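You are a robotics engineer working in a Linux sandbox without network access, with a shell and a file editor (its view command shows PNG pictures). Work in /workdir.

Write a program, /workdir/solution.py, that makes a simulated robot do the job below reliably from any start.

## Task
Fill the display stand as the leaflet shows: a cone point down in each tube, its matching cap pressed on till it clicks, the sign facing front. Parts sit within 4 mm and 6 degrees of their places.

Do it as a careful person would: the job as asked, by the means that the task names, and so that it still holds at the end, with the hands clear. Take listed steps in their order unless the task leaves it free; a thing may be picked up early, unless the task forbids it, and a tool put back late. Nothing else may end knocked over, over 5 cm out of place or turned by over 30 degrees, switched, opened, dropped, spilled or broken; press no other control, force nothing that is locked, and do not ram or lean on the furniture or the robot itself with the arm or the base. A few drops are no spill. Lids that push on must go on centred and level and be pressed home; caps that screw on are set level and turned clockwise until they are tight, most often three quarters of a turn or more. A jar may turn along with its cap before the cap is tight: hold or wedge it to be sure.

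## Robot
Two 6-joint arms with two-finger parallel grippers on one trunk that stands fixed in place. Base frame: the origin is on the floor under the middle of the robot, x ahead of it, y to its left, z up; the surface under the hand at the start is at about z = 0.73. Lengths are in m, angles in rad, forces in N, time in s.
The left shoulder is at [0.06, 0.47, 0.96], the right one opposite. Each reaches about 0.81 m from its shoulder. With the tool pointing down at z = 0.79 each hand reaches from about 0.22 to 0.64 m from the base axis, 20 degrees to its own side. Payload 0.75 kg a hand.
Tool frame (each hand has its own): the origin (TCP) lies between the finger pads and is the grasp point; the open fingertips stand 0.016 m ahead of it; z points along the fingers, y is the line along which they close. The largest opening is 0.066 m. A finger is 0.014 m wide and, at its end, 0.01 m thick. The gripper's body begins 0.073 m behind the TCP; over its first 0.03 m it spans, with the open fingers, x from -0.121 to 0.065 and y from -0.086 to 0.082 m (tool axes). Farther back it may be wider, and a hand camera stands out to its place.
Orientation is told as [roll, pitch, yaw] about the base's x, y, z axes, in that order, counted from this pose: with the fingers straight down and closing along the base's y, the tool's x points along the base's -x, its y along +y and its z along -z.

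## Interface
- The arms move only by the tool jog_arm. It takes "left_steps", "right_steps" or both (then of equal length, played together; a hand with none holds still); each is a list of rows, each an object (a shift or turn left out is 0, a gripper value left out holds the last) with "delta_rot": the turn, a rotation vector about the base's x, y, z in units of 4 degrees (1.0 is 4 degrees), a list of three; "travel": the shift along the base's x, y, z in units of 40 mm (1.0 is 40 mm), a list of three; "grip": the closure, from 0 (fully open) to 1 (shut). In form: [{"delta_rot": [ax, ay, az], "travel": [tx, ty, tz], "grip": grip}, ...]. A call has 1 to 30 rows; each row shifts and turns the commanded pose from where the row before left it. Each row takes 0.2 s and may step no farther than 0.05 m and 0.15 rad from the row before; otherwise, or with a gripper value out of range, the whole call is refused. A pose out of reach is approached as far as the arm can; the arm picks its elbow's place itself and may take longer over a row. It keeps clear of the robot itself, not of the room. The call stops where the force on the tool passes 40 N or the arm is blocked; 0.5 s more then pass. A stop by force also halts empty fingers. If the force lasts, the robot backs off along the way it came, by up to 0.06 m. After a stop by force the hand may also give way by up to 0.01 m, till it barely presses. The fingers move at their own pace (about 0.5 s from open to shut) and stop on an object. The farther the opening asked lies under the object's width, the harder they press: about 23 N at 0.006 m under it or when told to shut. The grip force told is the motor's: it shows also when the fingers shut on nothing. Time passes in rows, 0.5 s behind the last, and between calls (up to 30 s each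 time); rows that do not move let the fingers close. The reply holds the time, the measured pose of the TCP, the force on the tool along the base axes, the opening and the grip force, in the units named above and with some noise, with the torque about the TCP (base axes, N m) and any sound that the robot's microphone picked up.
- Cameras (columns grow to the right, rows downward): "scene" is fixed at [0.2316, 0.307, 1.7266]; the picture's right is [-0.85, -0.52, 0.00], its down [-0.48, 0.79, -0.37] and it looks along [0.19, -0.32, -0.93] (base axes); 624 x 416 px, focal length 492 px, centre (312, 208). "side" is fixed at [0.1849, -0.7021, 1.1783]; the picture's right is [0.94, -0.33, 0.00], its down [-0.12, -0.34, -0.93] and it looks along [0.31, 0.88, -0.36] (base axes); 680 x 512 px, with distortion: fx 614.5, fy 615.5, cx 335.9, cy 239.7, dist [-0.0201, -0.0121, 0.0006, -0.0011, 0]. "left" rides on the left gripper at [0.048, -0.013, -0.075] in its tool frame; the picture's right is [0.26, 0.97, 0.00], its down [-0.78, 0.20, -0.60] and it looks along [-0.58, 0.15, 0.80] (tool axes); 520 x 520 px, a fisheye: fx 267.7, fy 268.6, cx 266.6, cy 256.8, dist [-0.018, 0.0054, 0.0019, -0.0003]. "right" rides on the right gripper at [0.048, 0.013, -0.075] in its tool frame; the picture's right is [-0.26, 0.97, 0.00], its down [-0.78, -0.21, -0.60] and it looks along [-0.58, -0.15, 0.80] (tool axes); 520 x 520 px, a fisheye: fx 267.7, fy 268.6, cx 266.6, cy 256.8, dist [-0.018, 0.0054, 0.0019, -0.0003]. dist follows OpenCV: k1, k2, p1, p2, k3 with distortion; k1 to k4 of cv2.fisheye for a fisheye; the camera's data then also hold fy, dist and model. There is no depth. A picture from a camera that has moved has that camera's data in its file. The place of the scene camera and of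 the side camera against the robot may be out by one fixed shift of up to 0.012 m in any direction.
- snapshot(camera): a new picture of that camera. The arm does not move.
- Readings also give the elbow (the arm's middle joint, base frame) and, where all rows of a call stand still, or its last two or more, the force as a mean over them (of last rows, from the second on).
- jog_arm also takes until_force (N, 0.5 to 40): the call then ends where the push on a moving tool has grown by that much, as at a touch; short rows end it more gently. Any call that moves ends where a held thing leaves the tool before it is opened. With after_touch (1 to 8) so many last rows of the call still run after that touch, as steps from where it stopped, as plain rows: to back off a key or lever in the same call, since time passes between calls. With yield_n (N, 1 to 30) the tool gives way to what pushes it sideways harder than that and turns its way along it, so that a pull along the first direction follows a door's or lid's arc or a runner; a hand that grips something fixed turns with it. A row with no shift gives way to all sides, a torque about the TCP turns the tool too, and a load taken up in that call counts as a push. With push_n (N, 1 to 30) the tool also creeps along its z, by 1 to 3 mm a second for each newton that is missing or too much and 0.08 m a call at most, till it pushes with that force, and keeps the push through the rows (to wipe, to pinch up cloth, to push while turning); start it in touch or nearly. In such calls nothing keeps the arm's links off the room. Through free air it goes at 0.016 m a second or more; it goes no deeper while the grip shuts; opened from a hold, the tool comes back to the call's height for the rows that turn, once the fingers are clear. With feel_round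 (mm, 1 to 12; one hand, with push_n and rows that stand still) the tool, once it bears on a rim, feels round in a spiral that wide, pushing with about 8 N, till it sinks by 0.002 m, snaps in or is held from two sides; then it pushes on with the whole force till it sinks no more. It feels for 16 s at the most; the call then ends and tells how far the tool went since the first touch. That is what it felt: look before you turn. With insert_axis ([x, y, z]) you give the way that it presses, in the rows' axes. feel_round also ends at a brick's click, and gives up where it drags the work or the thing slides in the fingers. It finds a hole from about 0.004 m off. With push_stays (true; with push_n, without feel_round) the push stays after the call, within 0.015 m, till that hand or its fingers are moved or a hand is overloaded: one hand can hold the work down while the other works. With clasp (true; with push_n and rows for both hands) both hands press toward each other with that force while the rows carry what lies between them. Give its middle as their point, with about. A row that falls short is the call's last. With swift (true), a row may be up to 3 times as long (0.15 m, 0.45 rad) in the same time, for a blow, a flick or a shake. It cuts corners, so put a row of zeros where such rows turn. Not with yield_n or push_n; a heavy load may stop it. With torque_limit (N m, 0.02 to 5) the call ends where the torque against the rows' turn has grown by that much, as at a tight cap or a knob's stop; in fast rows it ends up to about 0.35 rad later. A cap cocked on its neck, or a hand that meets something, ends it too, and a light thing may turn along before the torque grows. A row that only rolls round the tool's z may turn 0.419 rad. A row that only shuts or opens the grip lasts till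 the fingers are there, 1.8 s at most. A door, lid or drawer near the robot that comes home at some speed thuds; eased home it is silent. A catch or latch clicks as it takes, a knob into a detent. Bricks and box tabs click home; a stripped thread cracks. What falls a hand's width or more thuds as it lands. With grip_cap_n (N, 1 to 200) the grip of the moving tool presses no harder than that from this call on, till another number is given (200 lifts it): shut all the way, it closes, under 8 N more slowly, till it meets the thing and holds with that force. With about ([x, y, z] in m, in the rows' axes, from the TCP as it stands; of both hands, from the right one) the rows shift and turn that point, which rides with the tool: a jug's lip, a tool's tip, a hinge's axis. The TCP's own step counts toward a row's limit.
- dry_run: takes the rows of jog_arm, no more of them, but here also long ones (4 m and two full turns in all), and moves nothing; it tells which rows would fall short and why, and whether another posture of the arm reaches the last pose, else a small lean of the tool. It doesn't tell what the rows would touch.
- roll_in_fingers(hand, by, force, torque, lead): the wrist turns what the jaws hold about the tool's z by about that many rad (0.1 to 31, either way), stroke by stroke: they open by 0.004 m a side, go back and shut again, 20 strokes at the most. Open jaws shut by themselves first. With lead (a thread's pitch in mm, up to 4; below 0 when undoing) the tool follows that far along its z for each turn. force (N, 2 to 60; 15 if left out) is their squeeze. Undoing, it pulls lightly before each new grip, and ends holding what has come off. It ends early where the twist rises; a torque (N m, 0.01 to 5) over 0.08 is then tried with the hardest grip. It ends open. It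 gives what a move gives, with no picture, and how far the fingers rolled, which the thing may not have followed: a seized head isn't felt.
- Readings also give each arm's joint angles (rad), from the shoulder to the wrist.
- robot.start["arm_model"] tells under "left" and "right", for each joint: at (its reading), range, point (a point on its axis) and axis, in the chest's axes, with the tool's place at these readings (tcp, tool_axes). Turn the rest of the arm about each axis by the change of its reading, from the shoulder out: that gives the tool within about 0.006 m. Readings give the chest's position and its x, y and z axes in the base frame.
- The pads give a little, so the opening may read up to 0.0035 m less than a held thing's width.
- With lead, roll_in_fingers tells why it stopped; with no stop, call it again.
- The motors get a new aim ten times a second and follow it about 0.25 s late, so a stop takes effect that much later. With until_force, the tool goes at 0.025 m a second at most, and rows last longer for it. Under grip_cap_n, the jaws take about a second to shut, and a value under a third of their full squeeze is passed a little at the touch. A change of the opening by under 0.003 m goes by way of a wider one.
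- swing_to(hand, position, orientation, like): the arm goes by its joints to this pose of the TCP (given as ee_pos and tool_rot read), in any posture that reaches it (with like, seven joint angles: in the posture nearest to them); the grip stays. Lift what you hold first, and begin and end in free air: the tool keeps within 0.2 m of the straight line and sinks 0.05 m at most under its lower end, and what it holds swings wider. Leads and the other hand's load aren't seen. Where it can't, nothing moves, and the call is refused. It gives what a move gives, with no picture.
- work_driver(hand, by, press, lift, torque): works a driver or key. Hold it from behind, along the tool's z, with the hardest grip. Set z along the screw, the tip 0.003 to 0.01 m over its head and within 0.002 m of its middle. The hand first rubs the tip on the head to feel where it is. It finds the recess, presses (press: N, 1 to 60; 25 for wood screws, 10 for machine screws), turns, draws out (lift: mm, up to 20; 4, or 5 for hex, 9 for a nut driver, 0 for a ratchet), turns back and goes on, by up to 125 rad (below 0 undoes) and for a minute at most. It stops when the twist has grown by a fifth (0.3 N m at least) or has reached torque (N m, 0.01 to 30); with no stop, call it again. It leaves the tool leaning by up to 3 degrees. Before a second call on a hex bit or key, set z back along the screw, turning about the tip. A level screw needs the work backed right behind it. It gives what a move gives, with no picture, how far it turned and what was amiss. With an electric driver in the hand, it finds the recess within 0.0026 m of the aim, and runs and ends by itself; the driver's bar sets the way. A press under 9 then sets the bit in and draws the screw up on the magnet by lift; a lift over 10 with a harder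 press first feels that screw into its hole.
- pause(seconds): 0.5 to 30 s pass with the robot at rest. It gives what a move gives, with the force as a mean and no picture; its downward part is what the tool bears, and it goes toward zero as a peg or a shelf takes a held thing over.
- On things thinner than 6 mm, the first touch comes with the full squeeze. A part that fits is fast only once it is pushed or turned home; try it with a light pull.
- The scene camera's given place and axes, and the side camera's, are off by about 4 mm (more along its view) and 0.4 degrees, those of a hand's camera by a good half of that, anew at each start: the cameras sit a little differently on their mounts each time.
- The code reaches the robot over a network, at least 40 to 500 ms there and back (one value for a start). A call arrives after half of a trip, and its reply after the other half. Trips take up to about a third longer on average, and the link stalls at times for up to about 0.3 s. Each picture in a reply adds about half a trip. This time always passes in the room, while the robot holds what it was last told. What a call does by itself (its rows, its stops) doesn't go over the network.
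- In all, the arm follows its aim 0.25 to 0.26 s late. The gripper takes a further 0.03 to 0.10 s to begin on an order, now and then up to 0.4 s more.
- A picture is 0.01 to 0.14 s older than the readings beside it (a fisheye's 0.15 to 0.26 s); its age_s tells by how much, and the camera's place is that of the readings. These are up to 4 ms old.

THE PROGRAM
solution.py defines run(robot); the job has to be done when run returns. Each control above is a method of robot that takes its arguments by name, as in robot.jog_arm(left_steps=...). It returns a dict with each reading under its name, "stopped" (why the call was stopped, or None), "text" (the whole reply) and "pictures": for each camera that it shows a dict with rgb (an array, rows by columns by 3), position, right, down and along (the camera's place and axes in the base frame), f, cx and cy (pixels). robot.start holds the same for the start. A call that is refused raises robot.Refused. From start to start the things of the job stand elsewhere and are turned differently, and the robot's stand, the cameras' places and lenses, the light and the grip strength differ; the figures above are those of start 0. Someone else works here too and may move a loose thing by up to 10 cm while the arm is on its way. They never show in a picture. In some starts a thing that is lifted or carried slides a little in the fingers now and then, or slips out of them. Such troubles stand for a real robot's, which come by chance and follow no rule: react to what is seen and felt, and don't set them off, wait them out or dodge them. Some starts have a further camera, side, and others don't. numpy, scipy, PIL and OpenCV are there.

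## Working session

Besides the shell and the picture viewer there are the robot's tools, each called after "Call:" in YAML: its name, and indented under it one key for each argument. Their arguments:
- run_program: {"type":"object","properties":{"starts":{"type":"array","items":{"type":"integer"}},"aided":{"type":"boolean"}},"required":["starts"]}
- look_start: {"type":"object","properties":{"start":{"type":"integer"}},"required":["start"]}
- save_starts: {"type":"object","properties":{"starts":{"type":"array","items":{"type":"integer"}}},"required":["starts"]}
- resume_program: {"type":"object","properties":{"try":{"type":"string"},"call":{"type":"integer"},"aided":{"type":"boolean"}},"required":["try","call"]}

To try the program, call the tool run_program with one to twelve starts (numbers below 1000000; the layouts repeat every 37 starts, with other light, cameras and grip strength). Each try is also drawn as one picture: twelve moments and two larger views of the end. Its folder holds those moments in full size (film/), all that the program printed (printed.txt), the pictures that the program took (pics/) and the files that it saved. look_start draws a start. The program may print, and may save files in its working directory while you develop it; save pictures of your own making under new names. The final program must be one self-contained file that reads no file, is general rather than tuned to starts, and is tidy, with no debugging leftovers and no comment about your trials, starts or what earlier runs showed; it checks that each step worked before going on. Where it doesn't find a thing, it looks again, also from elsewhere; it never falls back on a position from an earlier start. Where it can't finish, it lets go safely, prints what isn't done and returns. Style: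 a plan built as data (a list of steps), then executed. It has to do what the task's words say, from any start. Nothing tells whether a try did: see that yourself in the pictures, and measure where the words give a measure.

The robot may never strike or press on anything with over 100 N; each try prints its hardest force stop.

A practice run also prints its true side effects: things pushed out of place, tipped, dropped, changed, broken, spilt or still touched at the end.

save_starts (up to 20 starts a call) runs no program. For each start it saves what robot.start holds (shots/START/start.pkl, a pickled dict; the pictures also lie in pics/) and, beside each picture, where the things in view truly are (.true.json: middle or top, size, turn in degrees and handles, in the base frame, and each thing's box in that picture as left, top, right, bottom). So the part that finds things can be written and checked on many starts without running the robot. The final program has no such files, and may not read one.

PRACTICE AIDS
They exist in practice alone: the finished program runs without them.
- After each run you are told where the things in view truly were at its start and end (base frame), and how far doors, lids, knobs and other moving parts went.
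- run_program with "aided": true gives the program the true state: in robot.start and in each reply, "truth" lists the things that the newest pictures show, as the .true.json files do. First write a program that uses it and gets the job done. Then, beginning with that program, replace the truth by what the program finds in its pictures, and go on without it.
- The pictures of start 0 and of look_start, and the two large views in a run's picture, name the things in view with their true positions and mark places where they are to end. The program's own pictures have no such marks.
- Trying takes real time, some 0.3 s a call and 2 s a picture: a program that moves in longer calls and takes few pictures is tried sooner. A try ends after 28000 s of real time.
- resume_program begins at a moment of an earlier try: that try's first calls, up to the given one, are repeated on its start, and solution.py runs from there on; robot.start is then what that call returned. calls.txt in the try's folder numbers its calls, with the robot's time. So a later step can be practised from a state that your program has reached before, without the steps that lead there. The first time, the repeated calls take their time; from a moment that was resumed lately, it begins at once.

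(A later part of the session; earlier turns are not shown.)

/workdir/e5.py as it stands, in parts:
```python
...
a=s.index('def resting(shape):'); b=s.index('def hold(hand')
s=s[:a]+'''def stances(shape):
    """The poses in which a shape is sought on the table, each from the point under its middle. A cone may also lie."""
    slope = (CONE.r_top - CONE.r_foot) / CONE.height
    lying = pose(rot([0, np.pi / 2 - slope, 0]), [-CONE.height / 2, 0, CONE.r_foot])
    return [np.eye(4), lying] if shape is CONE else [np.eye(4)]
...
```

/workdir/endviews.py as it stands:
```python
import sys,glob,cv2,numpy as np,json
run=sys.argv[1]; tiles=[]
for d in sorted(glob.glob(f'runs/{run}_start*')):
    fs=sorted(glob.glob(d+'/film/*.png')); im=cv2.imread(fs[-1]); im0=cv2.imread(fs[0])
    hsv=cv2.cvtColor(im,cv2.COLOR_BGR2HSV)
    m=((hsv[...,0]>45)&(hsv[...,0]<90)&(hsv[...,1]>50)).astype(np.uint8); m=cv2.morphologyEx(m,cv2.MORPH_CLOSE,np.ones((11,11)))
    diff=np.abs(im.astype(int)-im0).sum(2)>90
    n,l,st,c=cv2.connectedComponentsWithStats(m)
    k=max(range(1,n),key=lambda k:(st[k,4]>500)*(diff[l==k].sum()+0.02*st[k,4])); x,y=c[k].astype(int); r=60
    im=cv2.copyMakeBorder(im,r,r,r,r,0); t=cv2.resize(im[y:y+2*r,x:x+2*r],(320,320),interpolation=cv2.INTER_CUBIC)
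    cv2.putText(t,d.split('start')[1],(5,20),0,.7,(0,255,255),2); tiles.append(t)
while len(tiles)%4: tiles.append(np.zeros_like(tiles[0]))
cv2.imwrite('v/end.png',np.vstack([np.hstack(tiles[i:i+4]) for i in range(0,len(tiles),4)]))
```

Call:
run_program:
  starts: [434,436,437,438,439,440,441,442,443,444,445,446]

```text
start 434: the program ran to its end; ended at 741 s after 365 calls; force stops 0; side effects: none; picture: runs/036_start434/film.png
truly, at the start (base frame, m): display stand middle [0.389, 0.126, 0.758], turned -136.0 degrees; clear tube middle [0.541, 0.34, 0.795], turned -82.0 degrees; brown cone middle [0.5, -0.032, 0.792], turned -84.0 degrees; clear tube middle [0.547, 0.294, 0.795], turned -82.0 degrees; white cone middle [0.41, -0.042, 0.792], turned -84.0 degrees; clear tube middle [0.553, 0.249, 0.795], turned -82.0 degrees; pink cone middle [0.455, -0.037, 0.792], turned -84.0 degrees; clear tube middle [0.586, 0.346, 0.795], turned -82.0 degrees; brown cone middle [0.504, -0.07, 0.792], turned -84.0 degrees; clear tube middle [0.593, 0.3, 0.795], turned -82.0 degrees; white cone middle [0.414, -0.08, 0.792], turned -84.0 degrees; clear tube middle [0.599, 0.255, 0.795], turned -82.0 degrees; pink cone middle [0.459, -0.075, 0.792], turned -84.0 degrees; sign middle [0.52, -0.18, 0.757], turned -85.0 degrees; brown cap middle [0.363, 0.273, 0.738], turned -101.0 degrees; white cap middle [0.486, 0.418, 0.738], turned -57.0 degrees
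truly, at the end (base frame, m): display stand middle [0.389, 0.126, 0.758], turned -137.0 degrees; clear tube middle [0.414, 0.165, 0.797], turned -88.0 degrees; brown cone middle [0.413, 0.165, 0.797], turned -18.0 degrees; clear tube middle [0.348, 0.102, 0.797], turned -99.0 degrees; white cone middle [0.381, 0.134, 0.796], turned -52.0 degrees; clear tube middle [0.38, 0.134, 0.797], turned -112.0 degrees; pink cone middle [0.379, 0.069, 0.817], turned -74.0 degrees; clear tube middle [0.447, 0.131, 0.816], turned -88.0 degrees; brown cone middle [0.447, 0.13, 0.816], turned -40.0 degrees; clear tube middle [0.38, 0.068, 0.816], turned -100.0 degrees; white cone middle [0.415, 0.1, 0.817], turned -52.0 degrees; clear tube middle [0.414, 0.099, 0.816], turned -113.0 degrees; pink cone middle [0.348, 0.102, 0.796], turned -112.0 degrees; sign middle [0.356, 0.162, 0.757], turned -137.0 degrees; brown cap middle [0.414, 0.165, 0.853], turned -106.0 degrees; white cap middle [0.38, 0.134, 0.853], turned -98.0 degrees
put a white cone in tube 5: the cone has missed its tube
done

start 436: the program ran to its end; ended at 779 s after 379 calls; force stops 0; side effects: none; picture: runs/036_start436/film.png
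truly, at the start (base frame, m): display stand middle [0.495, 0.02, 0.758], turned -95.0 degrees; clear tube middle [0.494, 0.292, 0.795], turned -81.0 degrees; brown cone middle [0.616, -0.143, 0.792], turned -75.0 degrees; clear tube middle [0.501, 0.247, 0.795], turned -81.0 degrees; white cone middle [0.529, -0.166, 0.792], turned -75.0 degrees; clear tube middle [0.508, 0.202, 0.795], turned -81.0 degrees; pink cone middle [0.572, -0.155, 0.792], turned -75.0 degrees; clear tube middle [0.539, 0.3, 0.795], turned -81.0 degrees; brown cone middle [0.625, -0.18, 0.792], turned -75.0 degrees; clear tube middle [0.546, 0.254, 0.795], turned -81.0 degrees; white cone middle [0.538, -0.203, 0.792], turned -75.0 degrees; clear tube middle [0.553, 0.209, 0.795], turned -81.0 degrees; pink cone middle [0.582, -0.192, 0.792], turned -75.0 degrees; sign middle [0.348, -0.256, 0.757], turned -125.0 degrees; brown cap middle [0.317, 0.139, 0.738], turned -114.0 degrees; white cap middle [0.423, 0.301, 0.738], turned -81.0 degrees
truly, at the end (base frame, m): display stand middle [0.495, 0.02, 0.758], turned -95.0 degrees; clear tube middle [0.479, -0.024, 0.797], turned -67.0 degrees; brown cone middle [0.488, 0.069, 0.796], turned -35.0 degrees; clear tube middle [0.487, 0.068, 0.797], turned -95.0 degrees; white cone middle [0.53, 0.018, 0.816], turned -87.0 degrees; clear tube middle [0.534, 0.063, 0.816], turned -54.0 degrees; pink cone middle [0.525, -0.027, 0.817], turned -84.0 degrees; clear tube middle [0.483, 0.022, 0.797], turned -91.0 degrees; brown cone middle [0.533, 0.063, 0.816], turned -93.0 degrees; clear tube middle [0.527, -0.028, 0.816], turned -67.0 degrees; white cone middle [0.483, 0.023, 0.796], turned -79.0 degrees; clear tube middle [0.531, 0.017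, 0.816], turned -131.0 degrees; pink cone middle [0.477, -0.024, 0.796], turned -83.0 degrees; sign middle [0.447, 0.025, 0.757], turned -95.0 degrees; brown cap middle [0.534, 0.063, 0.873], turned -58.0 degrees; white cap middle [0.483, 0.022, 0.853], turned -45.0 degrees
done

start 437: the program ran to its end; ended at 841 s after 364 calls; force stops 0; side effects: none; picture: runs/036_start437/film.png
truly, at the start (base frame, m): display stand middle [0.45, -0.013, 0.758], turned -120.0 degrees; clear tube middle [0.529, 0.297, 0.795], turned -89.0 degrees; brown cone middle [0.567, -0.151, 0.792], turned -89.0 degrees; clear tube middle [0.53, 0.251, 0.795], turned -89.0 degrees; white cone middle [0.477, -0.152, 0.792], turned -89.0 degrees; clear tube middle [0.531, 0.205, 0.795], turned -89.0 degrees; pink cone middle [0.522, -0.152, 0.792], turned -89.0 degrees; clear tube middle [0.575, 0.298, 0.795], turned -89.0 degrees; brown cone middle [0.567, -0.189, 0.792], turned -89.0 degrees; clear tube middle [0.576, 0.252, 0.795], turned -89.0 degrees; white cone middle [0.477, -0.19, 0.792], turned -89.0 degrees; clear tube middle [0.577, 0.206, 0.795], turned -89.0 degrees; pink cone middle [0.522, -0.19, 0.792], turned -89.0 degrees; sign middle [0.545, -0.31, 0.757], turned -123.0 degrees; brown cap middle [0.483, 0.135, 0.738], turned -86.0 degrees; white cap middle [0.349, 0.175, 0.738], turned 29.0 degrees
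truly, at the end (base frame, m): display stand middle [0.45, -0.013, 0.758], turned -120.0 degrees; clear tube middle [0.416, -0.048, 0.797], turned -85.0 degrees; brown cone middle [0.504, 0.007, 0.816], turned -51.0 degrees; clear tube middle [0.462, 0.032, 0.797], turned -96.0 degrees; white cone middle [0.478, -0.032, 0.817], turned -77.0 degrees; clear tube middle [0.458, -0.072, 0.816], turned -146.0 degrees; pink cone middle [0.456, -0.071, 0.816], turned -74.0 degrees; clear tube middle [0.44, -0.008, 0.797], turned -96.0 degrees; brown cone middle [0.462, 0.031, 0.796], turned -123.0 degrees; clear tube middle [0.504, 0.007, 0.816], turned -145.0 degrees; white cone middle [0.44, -0.007, 0.796], turned -85.0 degrees; clear tube middle [0.48, -0.032, 0.816], turned -169.0 degrees; pink cone middle [0.415, -0.049, 0.797], turned -86.0 degrees; sign middle [0.408, 0.011, 0.757], turned -120.0 degrees; brown cap middle [0.462, 0.032, 0.853], turned -98.0 degrees; white cap middle [0.44, -0.008, 0.853], turned -31.0 degrees
done

start 438: the program ran to its end; ended at 874 s after 387 calls; force stops 0; side effects: none; picture: runs/036_start438/film.png
truly, at the start (base frame, m): display stand middle [0.454, 0.025, 0.758], turned 69.0 degrees; clear tube middle [0.543, 0.274, 0.795], turned -86.0 degrees; brown cone middle [0.456, -0.167, 0.792], turned -113.0 degrees; clear tube middle [0.546, 0.228, 0.795], turned -86.0 degrees; white cone middle [0.373, -0.132, 0.792], turned -113.0 degrees; clear tube middle [0.549, 0.182, 0.795], turned -86.0 degrees; pink cone middle [0.415, -0.15, 0.792], turned -113.0 degrees; clear tube middle [0.589, 0.277, 0.795], turned -86.0 degrees; brown cone middle [0.442, -0.202, 0.792], turned -113.0 degrees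; clear tube middle [0.592, 0.231, 0.795], turned -86.0 degrees; white cone middle [0.359, -0.167, 0.792], turned -113.0 degrees; clear tube middle [0.595, 0.185, 0.795], turned -86.0 degrees; pink cone middle [0.4, -0.185, 0.792], turned -113.0 degrees; sign middle [0.452, -0.332, 0.757], turned -123.0 degrees; brown cap middle [0.369, 0.163, 0.738], turned 72.0 degrees; white cap middle [0.316, 0.182, 0.738], turned -71.0 degrees
truly, at the end (base frame, m): display stand middle [0.454, 0.026, 0.758], turned 69.0 degrees; clear tube middle [0.448, -0.022, 0.797], turned -98.0 degrees; brown cone middle [0.448, -0.022, 0.796], turned -136.0 degrees; clear tube middle [0.464, 0.021, 0.797], turned -87.0 degrees; white cone middle [0.465, 0.02, 0.797], turned -140.0 degrees; clear tube middle [0.482, 0.065, 0.797], turned -101.0 degrees; pink cone middle [0.437, 0.081, 0.816], turned -160.0 degrees; clear tube middle [0.404, -0.004, 0.816], turned -99.0 degrees; brown cone middle [0.404, -0.005, 0.816], turned -101.0 degrees; clear tube middle [0.42, 0.039, 0.816], turned -99.0 degrees; white cone middle [0.419, 0.038, 0.817], turned -148.0 degrees; clear tube middle [0.436, 0.081, 0.816], turned -110.0 degrees; pink cone middle [0.48, 0.064, 0.796], turned -132.0 degrees; sign middle [0.499, 0.007, 0.757], turned 69.0 degrees; brown cap middle [0.448, -0.022, 0.853], turned 8.0 degrees; white cap middle [0.42, 0.039, 0.873], turned -87.0 degrees
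done

start 439: the program ran to its end; ended at 829 s after 369 calls; force stops 0; side effects: none; picture: runs/036_start439/film.png
truly, at the start (base frame, m): display stand middle [0.437, 0.058, 0.758], turned 92.0 degrees; clear tube middle [0.432, 0.316, 0.795], turned -60.0 degrees; brown cone middle [0.409, -0.088, 0.792], turned -95.0 degrees; clear tube middle [0.455, 0.276, 0.795], turned -60.0 degrees; white cone middle [0.32, -0.08, 0.792], turned -95.0 degrees; clear tube middle [0.478, 0.237, 0.795], turned -60.0 degrees; pink cone middle [0.365, -0.084, 0.792], turned -95.0 degrees; clear tube middle [0.472, 0.339, 0.795], turned -60.0 degrees; brown cone middle [0.406, -0.126, 0.792], turned -95.0 degrees; clear tube middle [0.495, 0.299, 0.795], turned -60.0 degrees; white cone middle [0.316, -0.118, 0.792], turned -95.0 degrees; clear tube middle [0.518, 0.26, 0.795], turned -60.0 degrees; pink cone middle [0.361, -0.122, 0.792], turned -95.0 degrees; sign middle [0.37, -0.308, 0.757], turned -100.0 degrees; brown cap middle [0.273, 0.171, 0.738], turned -76.0 degrees; white cap middle [0.365, 0.312, 0.738], turned -107.0 degrees
truly, at the end (base frame, m): display stand middle [0.437, 0.058, 0.758], turned 92.0 degrees; clear tube middle [0.403, 0.01, 0.816], turned -88.0 degrees; brown cone middle [0.453, 0.012, 0.797], turned -112.0 degrees; clear tube middle [0.4, 0.102, 0.816], turned -88.0 degrees; white cone middle [0.448, 0.058, 0.797], turned -88.0 degrees; clear tube middle [0.451, 0.012, 0.797], turned -89.0 degrees; pink cone middle [0.446, 0.104, 0.796], turned -39.0 degrees; clear tube middle [0.447, 0.104, 0.797], turned -86.0 degrees; brown cone middle [0.402, 0.01, 0.816], turned -62.0 degrees; clear tube middle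 [0.401, 0.056, 0.816], turned -98.0 degrees; white cone middle [0.4, 0.057, 0.816], turned -113.0 degrees; clear tube middle [0.45, 0.058, 0.797], turned -88.0 degrees; pink cone middle [0.398, 0.102, 0.817], turned -100.0 degrees; sign middle [0.486, 0.06, 0.757], turned 92.0 degrees; brown cap middle [0.403, 0.01, 0.873], turned -81.0 degrees; white cap middle [0.45, 0.058, 0.853], turned -63.0 degrees
press a white cap on tube 2: the white cap is not where it was
done

start 440: the program ran to its end; ended at 733 s after 353 calls; force stops 0; side effects: none; picture: runs/036_start440/film.png
truly, at the start (base frame, m): display stand middle [0.364, 0.044, 0.758], turned -69.0 degrees; clear tube middle [0.463, 0.346, 0.795], turned -85.0 degrees; brown cone middle [0.446, -0.091, 0.792], turned -78.0 degrees; clear tube middle [0.467, 0.3, 0.795], turned -85.0 degrees; white cone middle [0.358, -0.11, 0.792], turned -78.0 degrees; clear tube middle [0.471, 0.254, 0.795], turned -85.0 degrees; pink cone middle [0.402, -0.101, 0.792], turned -78.0 degrees; clear tube middle [0.509, 0.35, 0.795], turned -85.0 degrees; brown cone middle [0.454, -0.128, 0.792], turned -78.0 degrees; clear tube middle [0.513, 0.304, 0.795], turned -85.0 degrees; white cone middle [0.366, -0.147, 0.792], turned -78.0 degrees; clear tube middle [0.517, 0.258, 0.795], turned -85.0 degrees; pink cone middle [0.41, -0.138, 0.792], turned -78.0 degrees; sign middle [0.478, -0.256, 0.757], turned -58.0 degrees; brown cap middle [0.275, 0.18, 0.738], turned 167.0 degrees; white cap middle [0.271, 0.337, 0.738], turned -114.0 degrees
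truly, at the end (base frame, m): display stand middle [0.364, 0.044, 0.758], turned -69.0 degrees; clear tube middle [0.37, -0.003, 0.797], turned -104.0 degrees; brown cone middle [0.38, 0.098, 0.816], turned -25.0 degrees; clear tube middle [0.353, 0.04, 0.797], turned -104.0 degrees; white cone middle [0.352, 0.039, 0.796], turned -97.0 degrees; clear tube middle [0.336, 0.082, 0.797], turned -118.0 degrees; pink cone middle [0.414, 0.014, 0.816], turned -57.0 degrees; clear tube middle [0.414, 0.013, 0.816], turned -104.0 degrees; brown cone middle [0.336, 0.081, 0.796], turned -68.0 degrees; clear tube middle [0.398, 0.057, 0.816], turned -93.0 degrees; white cone middle [0.399, 0.056, 0.816], turned -33.0 degrees; clear tube middle [0.381, 0.099, 0.816], turned -116.0 degrees; pink cone middle [0.369, -0.004, 0.796], turned -81.0 degrees; sign middle [0.319, 0.027, 0.757], turned -69.0 degrees; brown cap middle [0.336, 0.082, 0.853], turned -131.0 degrees; white cap middle [0.398, 0.057, 0.873], turned -136.0 degrees
done

start 441: the program ran to its end; ended at 775 s after 379 calls; force stops 0; side effects: none; picture: runs/036_start441/film.png
truly, at the start (base frame, m): display stand middle [0.38, 0.075, 0.758], turned -120.0 degrees; clear tube middle [0.449, 0.388, 0.795], turned -83.0 degrees; brown cone middle [0.416, -0.068, 0.792], turned -89.0 degrees; clear tube middle [0.454, 0.343, 0.795], turned -83.0 degrees; white cone middle [0.326, -0.07, 0.792], turned -89.0 degrees; clear tube middle [0.46, 0.297, 0.795], turned -83.0 degrees; pink cone middle [0.371, -0.069, 0.792], turned -89.0 degrees; clear tube middle [0.494, 0.394, 0.795], turned -83.0 degrees; brown cone middle [0.417, -0.106, 0.792], turned -89.0 degrees; clear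 tube middle [0.5, 0.348, 0.795], turned -83.0 degrees; white cone middle [0.327, -0.108, 0.792], turned -89.0 degrees; clear tube middle [0.506, 0.303, 0.795], turned -83.0 degrees; pink cone middle [0.372, -0.107, 0.792], turned -89.0 degrees; sign middle [0.406, -0.209, 0.757], turned -121.0 degrees; brown cap middle [0.208, 0.212, 0.738], turned -113.0 degrees; white cap middle [0.389, 0.31, 0.738], turned -89.0 degrees
truly, at the end (base frame, m): display stand middle [0.38, 0.075, 0.758], turned -120.0 degrees; clear tube middle [0.346, 0.041, 0.797], turned -104.0 degrees; brown cone middle [0.433, 0.097, 0.816], turned -122.0 degrees; clear tube middle [0.369, 0.08, 0.797], turned -119.0 degrees; white cone middle [0.369, 0.081, 0.796], turned -94.0 degrees; clear tube middle [0.393, 0.12, 0.797], turned -123.0 degrees; pink cone middle [0.347, 0.039, 0.797], turned -97.0 degrees; clear tube middle [0.411, 0.057, 0.816], turned -83.0 degrees; brown cone middle [0.392, 0.12, 0.796], turned -122.0 degrees; clear tube middle [0.433, 0.097, 0.816], turned -97.0 degrees; white cone middle [0.41, 0.058, 0.817], turned -95.0 degrees; clear tube middle [0.388, 0.017, 0.816], turned -96.0 degrees; pink cone middle [0.388, 0.016, 0.817], turned -84.0 degrees; sign middle [0.338, 0.098, 0.757], turned -120.0 degrees; brown cap middle [0.433, 0.097, 0.873], turned 18.0 degrees; white cap middle [0.369, 0.08, 0.853], turned -136.0 degrees
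done

start 442: the program ran to its end; ended at 735 s after 365 calls; force stops 0; side effects: none; picture: runs/036_start442/film.png
truly, at the start (base frame, m): display stand middle [0.455, 0.039, 0.758], turned -4.0 degrees; clear tube middle [0.601, 0.302, 0.795], turned -77.0 degrees; brown cone middle [0.54, -0.091, 0.792], turned -89.0 degrees; clear tube middle [0.611, 0.257, 0.795], turned -77.0 degrees; white cone middle [0.45, -0.093, 0.792], turned -89.0 degrees; clear tube middle [0.621, 0.212, 0.795], turned -77.0 degrees; pink cone middle [0.495, -0.092, 0.792], turned -89.0 degrees; clear tube middle [0.646, 0.312, 0.795], turned -77.0 degrees; brown cone middle [0.541, -0.129, 0.792], turned -89.0 degrees; clear tube middle [0.656, 0.267, 0.795], turned -77.0 degrees; white cone middle [0.451, -0.131, 0.792], turned -89.0 degrees; clear tube middle [0.666, 0.222, 0.795], turned -77.0 degrees; pink cone middle [0.496, -0.13, 0.792], turned -89.0 degrees; sign middle [0.485, -0.305, 0.757], turned -101.0 degrees; brown cap middle [0.521, 0.245, 0.738], turned -84.0 degrees; white cap middle [0.534, 0.29, 0.738], turned -69.0 degrees
truly, at the end (base frame, m): display stand middle [0.455, 0.039, 0.758], turned -4.0 degrees; clear tube middle [0.5, 0.023, 0.797], turned -86.0 degrees; brown cone middle [0.409, 0.078, 0.817], turned -53.0 degrees; clear tube middle [0.454, 0.027, 0.797], turned -100.0 degrees; white cone middle [0.453, 0.028, 0.797], turned -111.0 degrees; clear tube middle [0.503, 0.072, 0.816], turned -87.0 degrees; pink cone middle [0.504, 0.071, 0.816], turned -138.0 degrees; clear tube middle [0.408, 0.03, 0.797], turned -124.0 degrees; brown cone middle [0.407, 0.031, 0.797], turned -76.0 degrees; clear tube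 middle [0.458, 0.075, 0.816], turned -124.0 degrees; white cone middle [0.457, 0.076, 0.817], turned -123.0 degrees; clear tube middle [0.411, 0.078, 0.816], turned -123.0 degrees; pink cone middle [0.499, 0.025, 0.797], turned -137.0 degrees; sign middle [0.452, -0.01, 0.757], turned -4.0 degrees; brown cap middle [0.408, 0.03, 0.853], turned -101.0 degrees; white cap middle [0.454, 0.027, 0.853], turned -98.0 degrees
done

start 443: the program ran to its end; ended at 963 s after 447 calls; force stops 0; side effects: none; picture: runs/036_start443/film.png
truly, at the start (base frame, m): display stand middle [0.48, 0.086, 0.758], turned 35.0 degrees; clear tube middle [0.511, 0.335, 0.795], turned -63.0 degrees; brown cone middle [0.401, -0.06, 0.792], turned -66.0 degrees; clear tube middle [0.532, 0.294, 0.795], turned -63.0 degrees; white cone middle [0.319, -0.097, 0.792], turned -66.0 degrees; clear tube middle [0.553, 0.253, 0.795], turned -63.0 degrees; pink cone middle [0.36, -0.079, 0.792], turned -66.0 degrees; clear tube middle [0.552, 0.356, 0.795], turned -63.0 degrees; brown cone middle [0.416, -0.095, 0.792], turned -66.0 degrees; clear tube middle [0.573, 0.315, 0.795], turned -63.0 degrees; white cone middle [0.334, -0.132, 0.792], turned -66.0 degrees; clear tube middle [0.594, 0.275, 0.795], turned -63.0 degrees; pink cone middle [0.375, -0.113, 0.792], turned -66.0 degrees; sign middle [0.528, -0.179, 0.757], turned -97.0 degrees; brown cap middle [0.297, 0.134, 0.738], turned 151.0 degrees; white cap middle [0.292, 0.325, 0.738], turned -105.0 degrees
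truly, at the end (base frame, m): display stand middle [0.48, 0.086, 0.758], turned 35.0 degrees; clear tube middle [0.449, 0.049, 0.797], turned -96.0 degrees; brown cone middle [0.449, 0.05, 0.796], turned -64.0 degrees; clear tube middle [0.422, 0.089, 0.816], turned -85.0 degrees; white cone middle [0.484, 0.077, 0.797], turned -49.0 degrees; clear tube middle [0.525, 0.102, 0.797], turned -75.0 degrees; pink cone middle [0.525, 0.104, 0.797], turned -68.0 degrees; clear tube middle [0.497, 0.142, 0.816], turned -84.0 degrees; brown cone middle [0.422, 0.09, 0.816], turned -83.0 degrees; clear tube middle [0.459, 0.115, 0.816], turned -97.0 degrees; white cone middle [0.459, 0.117, 0.816], turned -62.0 degrees; clear tube middle [0.486, 0.076, 0.797], turned -72.0 degrees; pink cone middle [0.498, 0.143, 0.816], turned -58.0 degrees; sign middle [0.507, 0.046, 0.757], turned 35.0 degrees; brown cap middle [0.449, 0.049, 0.853], turned -150.0 degrees; white cap middle [0.459, 0.115, 0.873], turned -118.0 degrees
stand the sign in its slot: the sign won't stand upright
done

start 444: the program ran to its end; ended at 864 s after 408 calls; force stops 0; side effects: none; picture: runs/036_start444/film.png
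truly, at the start (base frame, m): display stand middle [0.431, 0.054, 0.758], turned -172.0 degrees; clear tube middle [0.58, 0.376, 0.795], turned -113.0 degrees; brown cone middle [0.45, -0.069, 0.792], turned -61.0 degrees; clear tube middle [0.562, 0.333, 0.795], turned -113.0 degrees; white cone middle [0.371, -0.112, 0.792], turned -61.0 degrees; clear tube middle [0.545, 0.291, 0.795], turned -113.0 degrees; pink cone middle [0.411, -0.09, 0.792], turned -61.0 degrees; clear tube middle [0.622, 0.358, 0.795], turned -113.0 degrees; brown cone middle [0.468, -0.102, 0.792], turned -61.0 degrees; clear tube middle [0.605, 0.316, 0.795], turned -113.0 degrees; white cone middle [0.389, -0.145, 0.792], turned -61.0 degrees; clear tube middle [0.587, 0.273, 0.795], turned -113.0 degrees; pink cone middle [0.429, -0.124, 0.792], turned -61.0 degrees; sign middle [0.624, -0.186, 0.757], turned -123.0 degrees; brown cap middle [0.483, 0.157, 0.738], turned 143.0 degrees; white cap middle [0.47, 0.37, 0.738], turned -109.0 degrees
truly, at the end (base frame, m): display stand middle [0.432, 0.052, 0.758], turned -173.0 degrees; clear tube middle [0.385, 0.059, 0.797], turned -149.0 degrees; brown cone middle [0.484, 0.024, 0.817], turned -89.0 degrees; clear tube middle [0.431, 0.064, 0.797], turned -171.0 degrees; white cone middle [0.429, 0.064, 0.797], turned -27.0 degrees; clear tube middle [0.477, 0.07, 0.797], turned -174.0 degrees; pink cone middle [0.386, 0.057, 0.796], turned 5.0 degrees; clear tube middle [0.391, 0.011, 0.816], turned -160.0 degrees; brown cone middle [0.477, 0.071, 0.797], turned -101.0 degrees; clear tube middle [0.437, 0.017, 0.816], turned 173.0 degrees; white cone middle [0.437, 0.018, 0.817], turned -17.0 degrees; clear tube middle [0.482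, 0.022, 0.816], turned -160.0 degrees; pink cone middle [0.393, 0.012, 0.817], turned -52.0 degrees; sign middle [0.427, 0.101, 0.757], turned -173.0 degrees; brown cap middle [0.477, 0.07, 0.853], turned 151.0 degrees; white cap middle [0.431, 0.064, 0.853], turned -138.0 degrees
stand a tube in hole 6: the tube sticks on its way down
stand a tube in hole 6: the tube sticks on its way down
stand a tube in hole 6: the tube sticks on its way down
done

start 445: the program ran to its end; ended at 775 s after 388 calls; force stops 0; side effects: none; picture: runs/036_start445/film.png
truly, at the start (base frame, m): display stand middle [0.381, 0.033, 0.758], turned 172.0 degrees; clear tube middle [0.438, 0.315, 0.795], turned -81.0 degrees; brown cone middle [0.577, -0.128, 0.792], turned -97.0 degrees; clear tube middle [0.445, 0.269, 0.795], turned -81.0 degrees; white cone middle [0.488, -0.116, 0.792], turned -97.0 degrees; clear tube middle [0.452, 0.224, 0.795], turned -81.0 degrees; pink cone middle [0.532, -0.122, 0.792], turned -97.0 degrees; clear tube middle [0.484, 0.321, 0.795], turned -81.0 degrees; brown cone middle [0.572, -0.166, 0.792], turned -97.0 degrees; clear tube middle [0.491, 0.276, 0.795], turned -81.0 degrees; white cone middle [0.483, -0.154, 0.792], turned -97.0 degrees; clear tube middle [0.497, 0.23, 0.795], turned -81.0 degrees; pink cone middle [0.527, -0.16, 0.792], turned -97.0 degrees; sign middle [0.504, -0.279, 0.757], turned -114.0 degrees; brown cap middle [0.307, 0.135, 0.738], turned -66.0 degrees; white cap middle [0.264, 0.235, 0.738], turned -90.0 degrees
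truly, at the end (base frame, m): display stand middle [0.381, 0.033, 0.758], turned 172.0 degrees; clear tube middle [0.428, 0.038, 0.797], turned -93.0 degrees; brown cone middle [0.422, -0.009, 0.816], turned -84.0 degrees; clear tube middle [0.383, 0.045, 0.797], turned -104.0 degrees; white cone middle [0.381, 0.045, 0.797], turned -102.0 degrees; clear tube middle [0.337, 0.052, 0.797], turned -106.0 degrees; pink cone middle [0.328, 0.005, 0.817], turned -66.0 degrees; clear tube middle [0.376, -0.002, 0.816], turned -104.0 degrees; brown cone middle [0.427, 0.04, 0.797], turned -119.0 degrees; clear tube middle [0.33, 0.005, 0.816], turned -117.0 degrees; white cone middle [0.374, -0.002, 0.816], turned -81.0 degrees; clear tube middle [0.421, -0.009, 0.816], turned -80.0 degrees; pink cone middle [0.335, 0.052, 0.797], turned -76.0 degrees; sign middle [0.389, 0.081, 0.757], turned 172.0 degrees; brown cap middle [0.428, 0.038, 0.853], turned -68.0 degrees; white cap middle [0.383, 0.045, 0.853], turned -99.0 degrees
done

start 446: the program ran to its end; ended at 820 s after 388 calls; force stops 0; side effects: none; picture: runs/036_start446/film.png
truly, at the start (base frame, m): display stand middle [0.544, 0.002, 0.758], turned -89.0 degrees; clear tube middle [0.552, 0.284, 0.795], turned -86.0 degrees; brown cone middle [0.618, -0.122, 0.792], turned -88.0 degrees; clear tube middle [0.555, 0.239, 0.795], turned -86.0 degrees; white cone middle [0.528, -0.126, 0.792], turned -88.0 degrees; clear tube middle [0.559, 0.193, 0.795], turned -86.0 degrees; pink cone middle [0.573, -0.124, 0.792], turned -88.0 degrees; clear tube middle [0.598, 0.288, 0.795], turned -86.0 degrees; brown cone middle [0.62, -0.16, 0.792], turned -88.0 degrees; clear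 tube middle [0.601, 0.242, 0.795], turned -86.0 degrees; white cone middle [0.53, -0.164, 0.792], turned -88.0 degrees; clear tube middle [0.605, 0.196, 0.795], turned -86.0 degrees; pink cone middle [0.575, -0.162, 0.792], turned -88.0 degrees; sign middle [0.435, -0.271, 0.757], turned -60.0 degrees; brown cap middle [0.377, 0.056, 0.738], turned -24.0 degrees; white cap middle [0.486, 0.317, 0.738], turned -67.0 degrees
truly, at the end (base frame, m): display stand middle [0.544, 0.002, 0.758], turned -89.0 degrees; clear tube middle [0.531, 0.048, 0.797], turned -78.0 degrees; brown cone middle [0.58, 0.047, 0.816], turned -148.0 degrees; clear tube middle [0.581, -0.044, 0.816], turned -172.0 degrees; white cone middle [0.58, 0.002, 0.816], turned -17.0 degrees; clear tube middle [0.533, -0.045, 0.797], turned -173.0 degrees; pink cone middle [0.58, -0.044, 0.816], turned -125.0 degrees; clear tube middle [0.579, 0.048, 0.816], turned -149.0 degrees; brown cone middle [0.53, 0.049, 0.796], turned -113.0 degrees; clear tube middle [0.581, 0.002, 0.816], turned -161.0 degrees; white cone middle [0.531, 0.001, 0.797], turned -107.0 degrees; clear tube middle [0.533, 0.002, 0.797], turned -137.0 degrees; pink cone middle [0.532, -0.044, 0.797], turned -86.0 degrees; sign middle [0.495, 0.002, 0.757], turned -89.0 degrees; brown cap middle [0.531, 0.048, 0.853], turned -53.0 degrees; white cap middle [0.533, 0.002, 0.853], turned -156.0 degrees
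press a white cap on tube 5: the white cap is not where it was
done
```

```bash
cd /workdir && cp cand_036.py good_036.py && python endviews.py 036 && python - <<'E'
import cv2,numpy as np,glob
fs=sorted(glob.glob('runs/036_start443/pics/*.png'),key=lambda f:int(f.split('/')[-1].split('_')[0]))[-20:]
T=[]
for f in fs:
    im=cv2.resize(cv2.imread(f),(390,390)); cv2.putText(im,f.split('/')[-1][:-4],(5,380),0,.6,(0,255,255),2); T.append(im)
cv2.imwrite('v/a.png',np.vstack([np.hstack(T[i:i+5]) for i in range(0,20,5)]))
E
```

```text
(no output)
```

View /workdir/v/end.png

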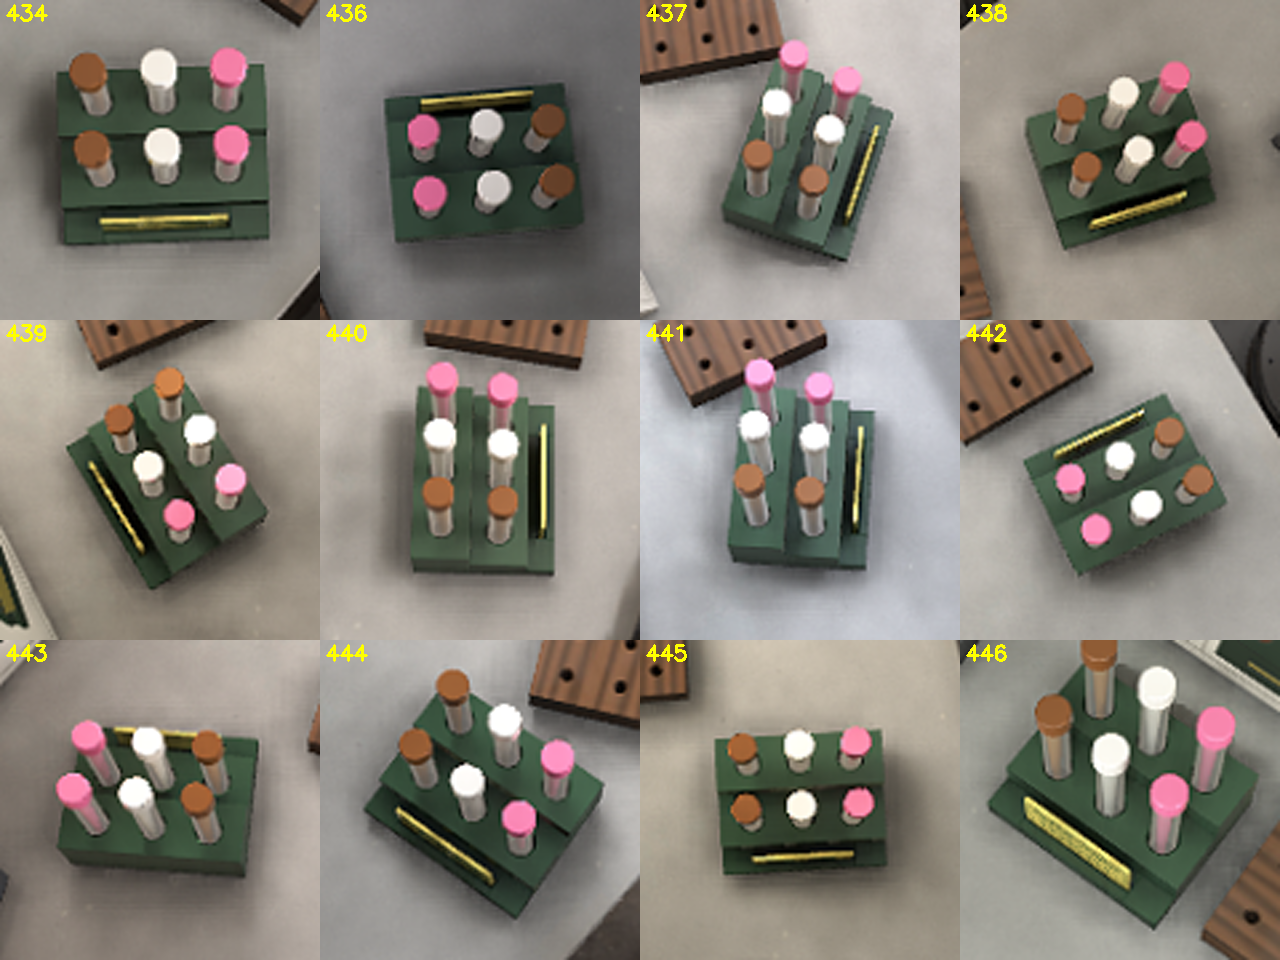

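View /workdir/v/a.png

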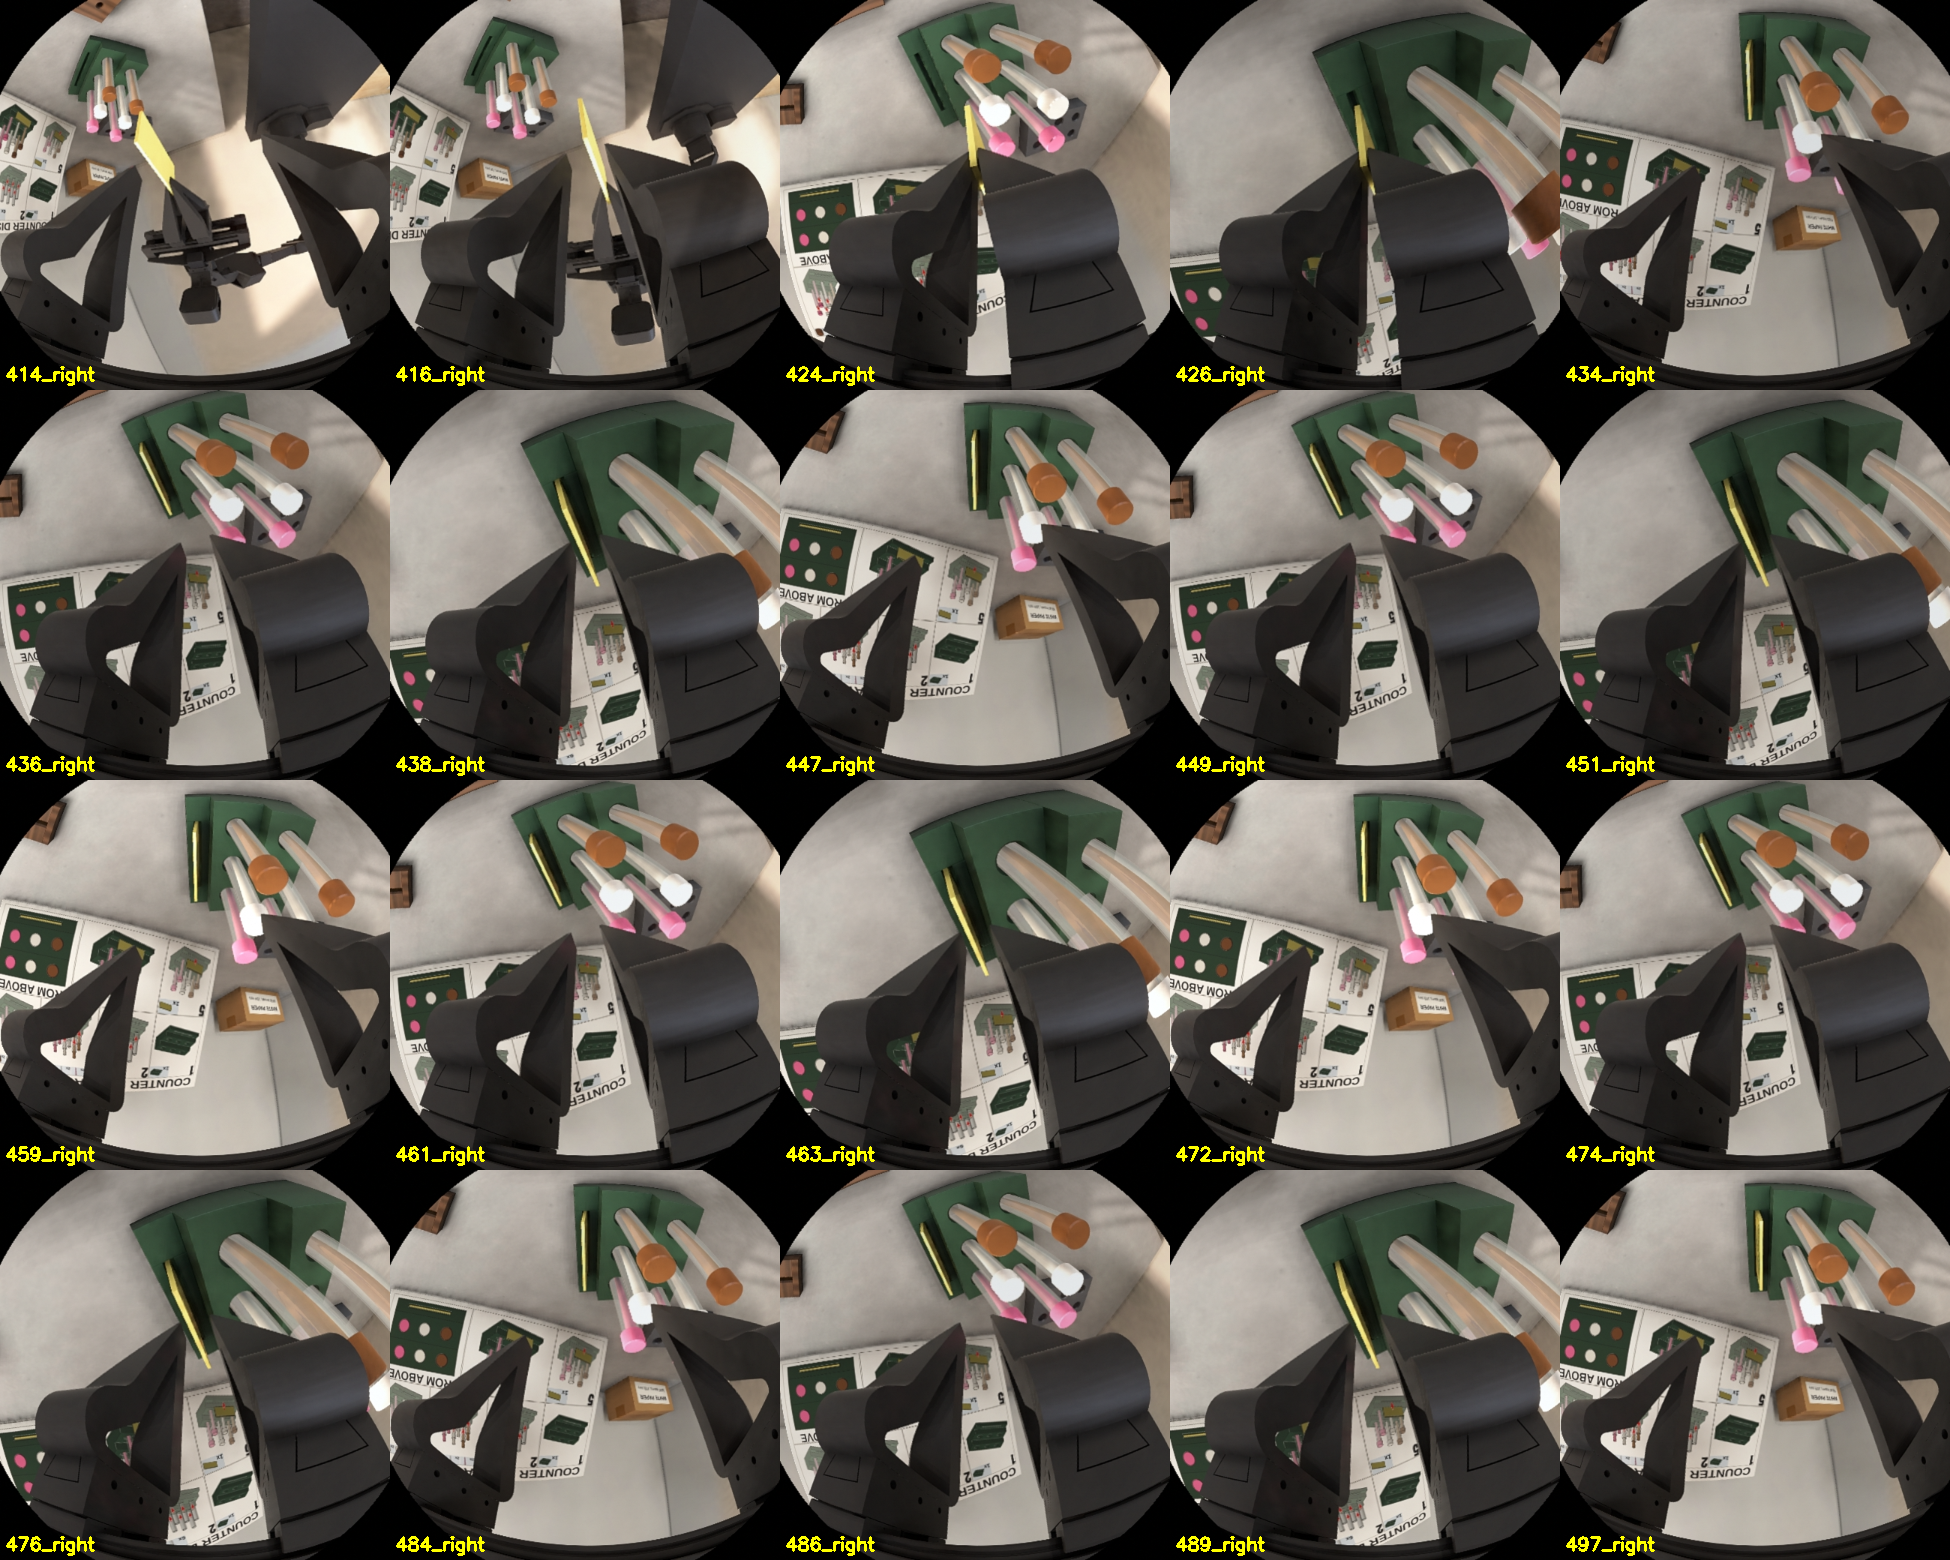

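```bash
cd /workdir && ls runs/036_start444/pics/*.png | sed 's/.*\///; s/.png//' | sort -n | head -80 | tr '\n' ' '; python - <<'E'
import cv2,numpy as np,glob
fs=sorted(glob.glob('runs/036_start444/pics/*.png'),key=lambda f:int(f.split('/')[-1].split('_')[0]))[26:56]
T=[]
for f in fs:
    im=cv2.resize(cv2.imread(f),(325,325)); cv2.putText(im,f.split('/')[-1][:-4],(5,315),0,.6,(0,255,255),2); T.append(im)
cv2.imwrite('v/a.png',np.vstack([np.hstack(T[i:i+6]) for i in range(0,30,6)]))
E
```

```text
000_left 000_right 000_scene 000_side 004_scene 007_right 009_right 012_right 016_left 019_left 022_left 025_left 031_left 034_left 040_left 043_left 049_left 052_left 058_left 062_left 071_left 073_left 077_left 083_left 086_left 094_left 096_left 102_left 105_left 115_left 117_left 121_left 126_left 129_left 136_left 139_left 141_left 148_left 150_left 156_left 158_left 164_left 166_left 172_left 175_right 178_right 180_right 186_right 189_right 191_right 195_right 199_left 201_left 207_left 209_left 212_left 216_left 219_right 221_right 227_right 229_right 231_right 236_right 238_right 240_right 245_right 247_right 250_right 254_right 256_right 258_right 263_right 266_right 268_right 272_right 274_right 276_right 283_right 285_right 287_right 
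```

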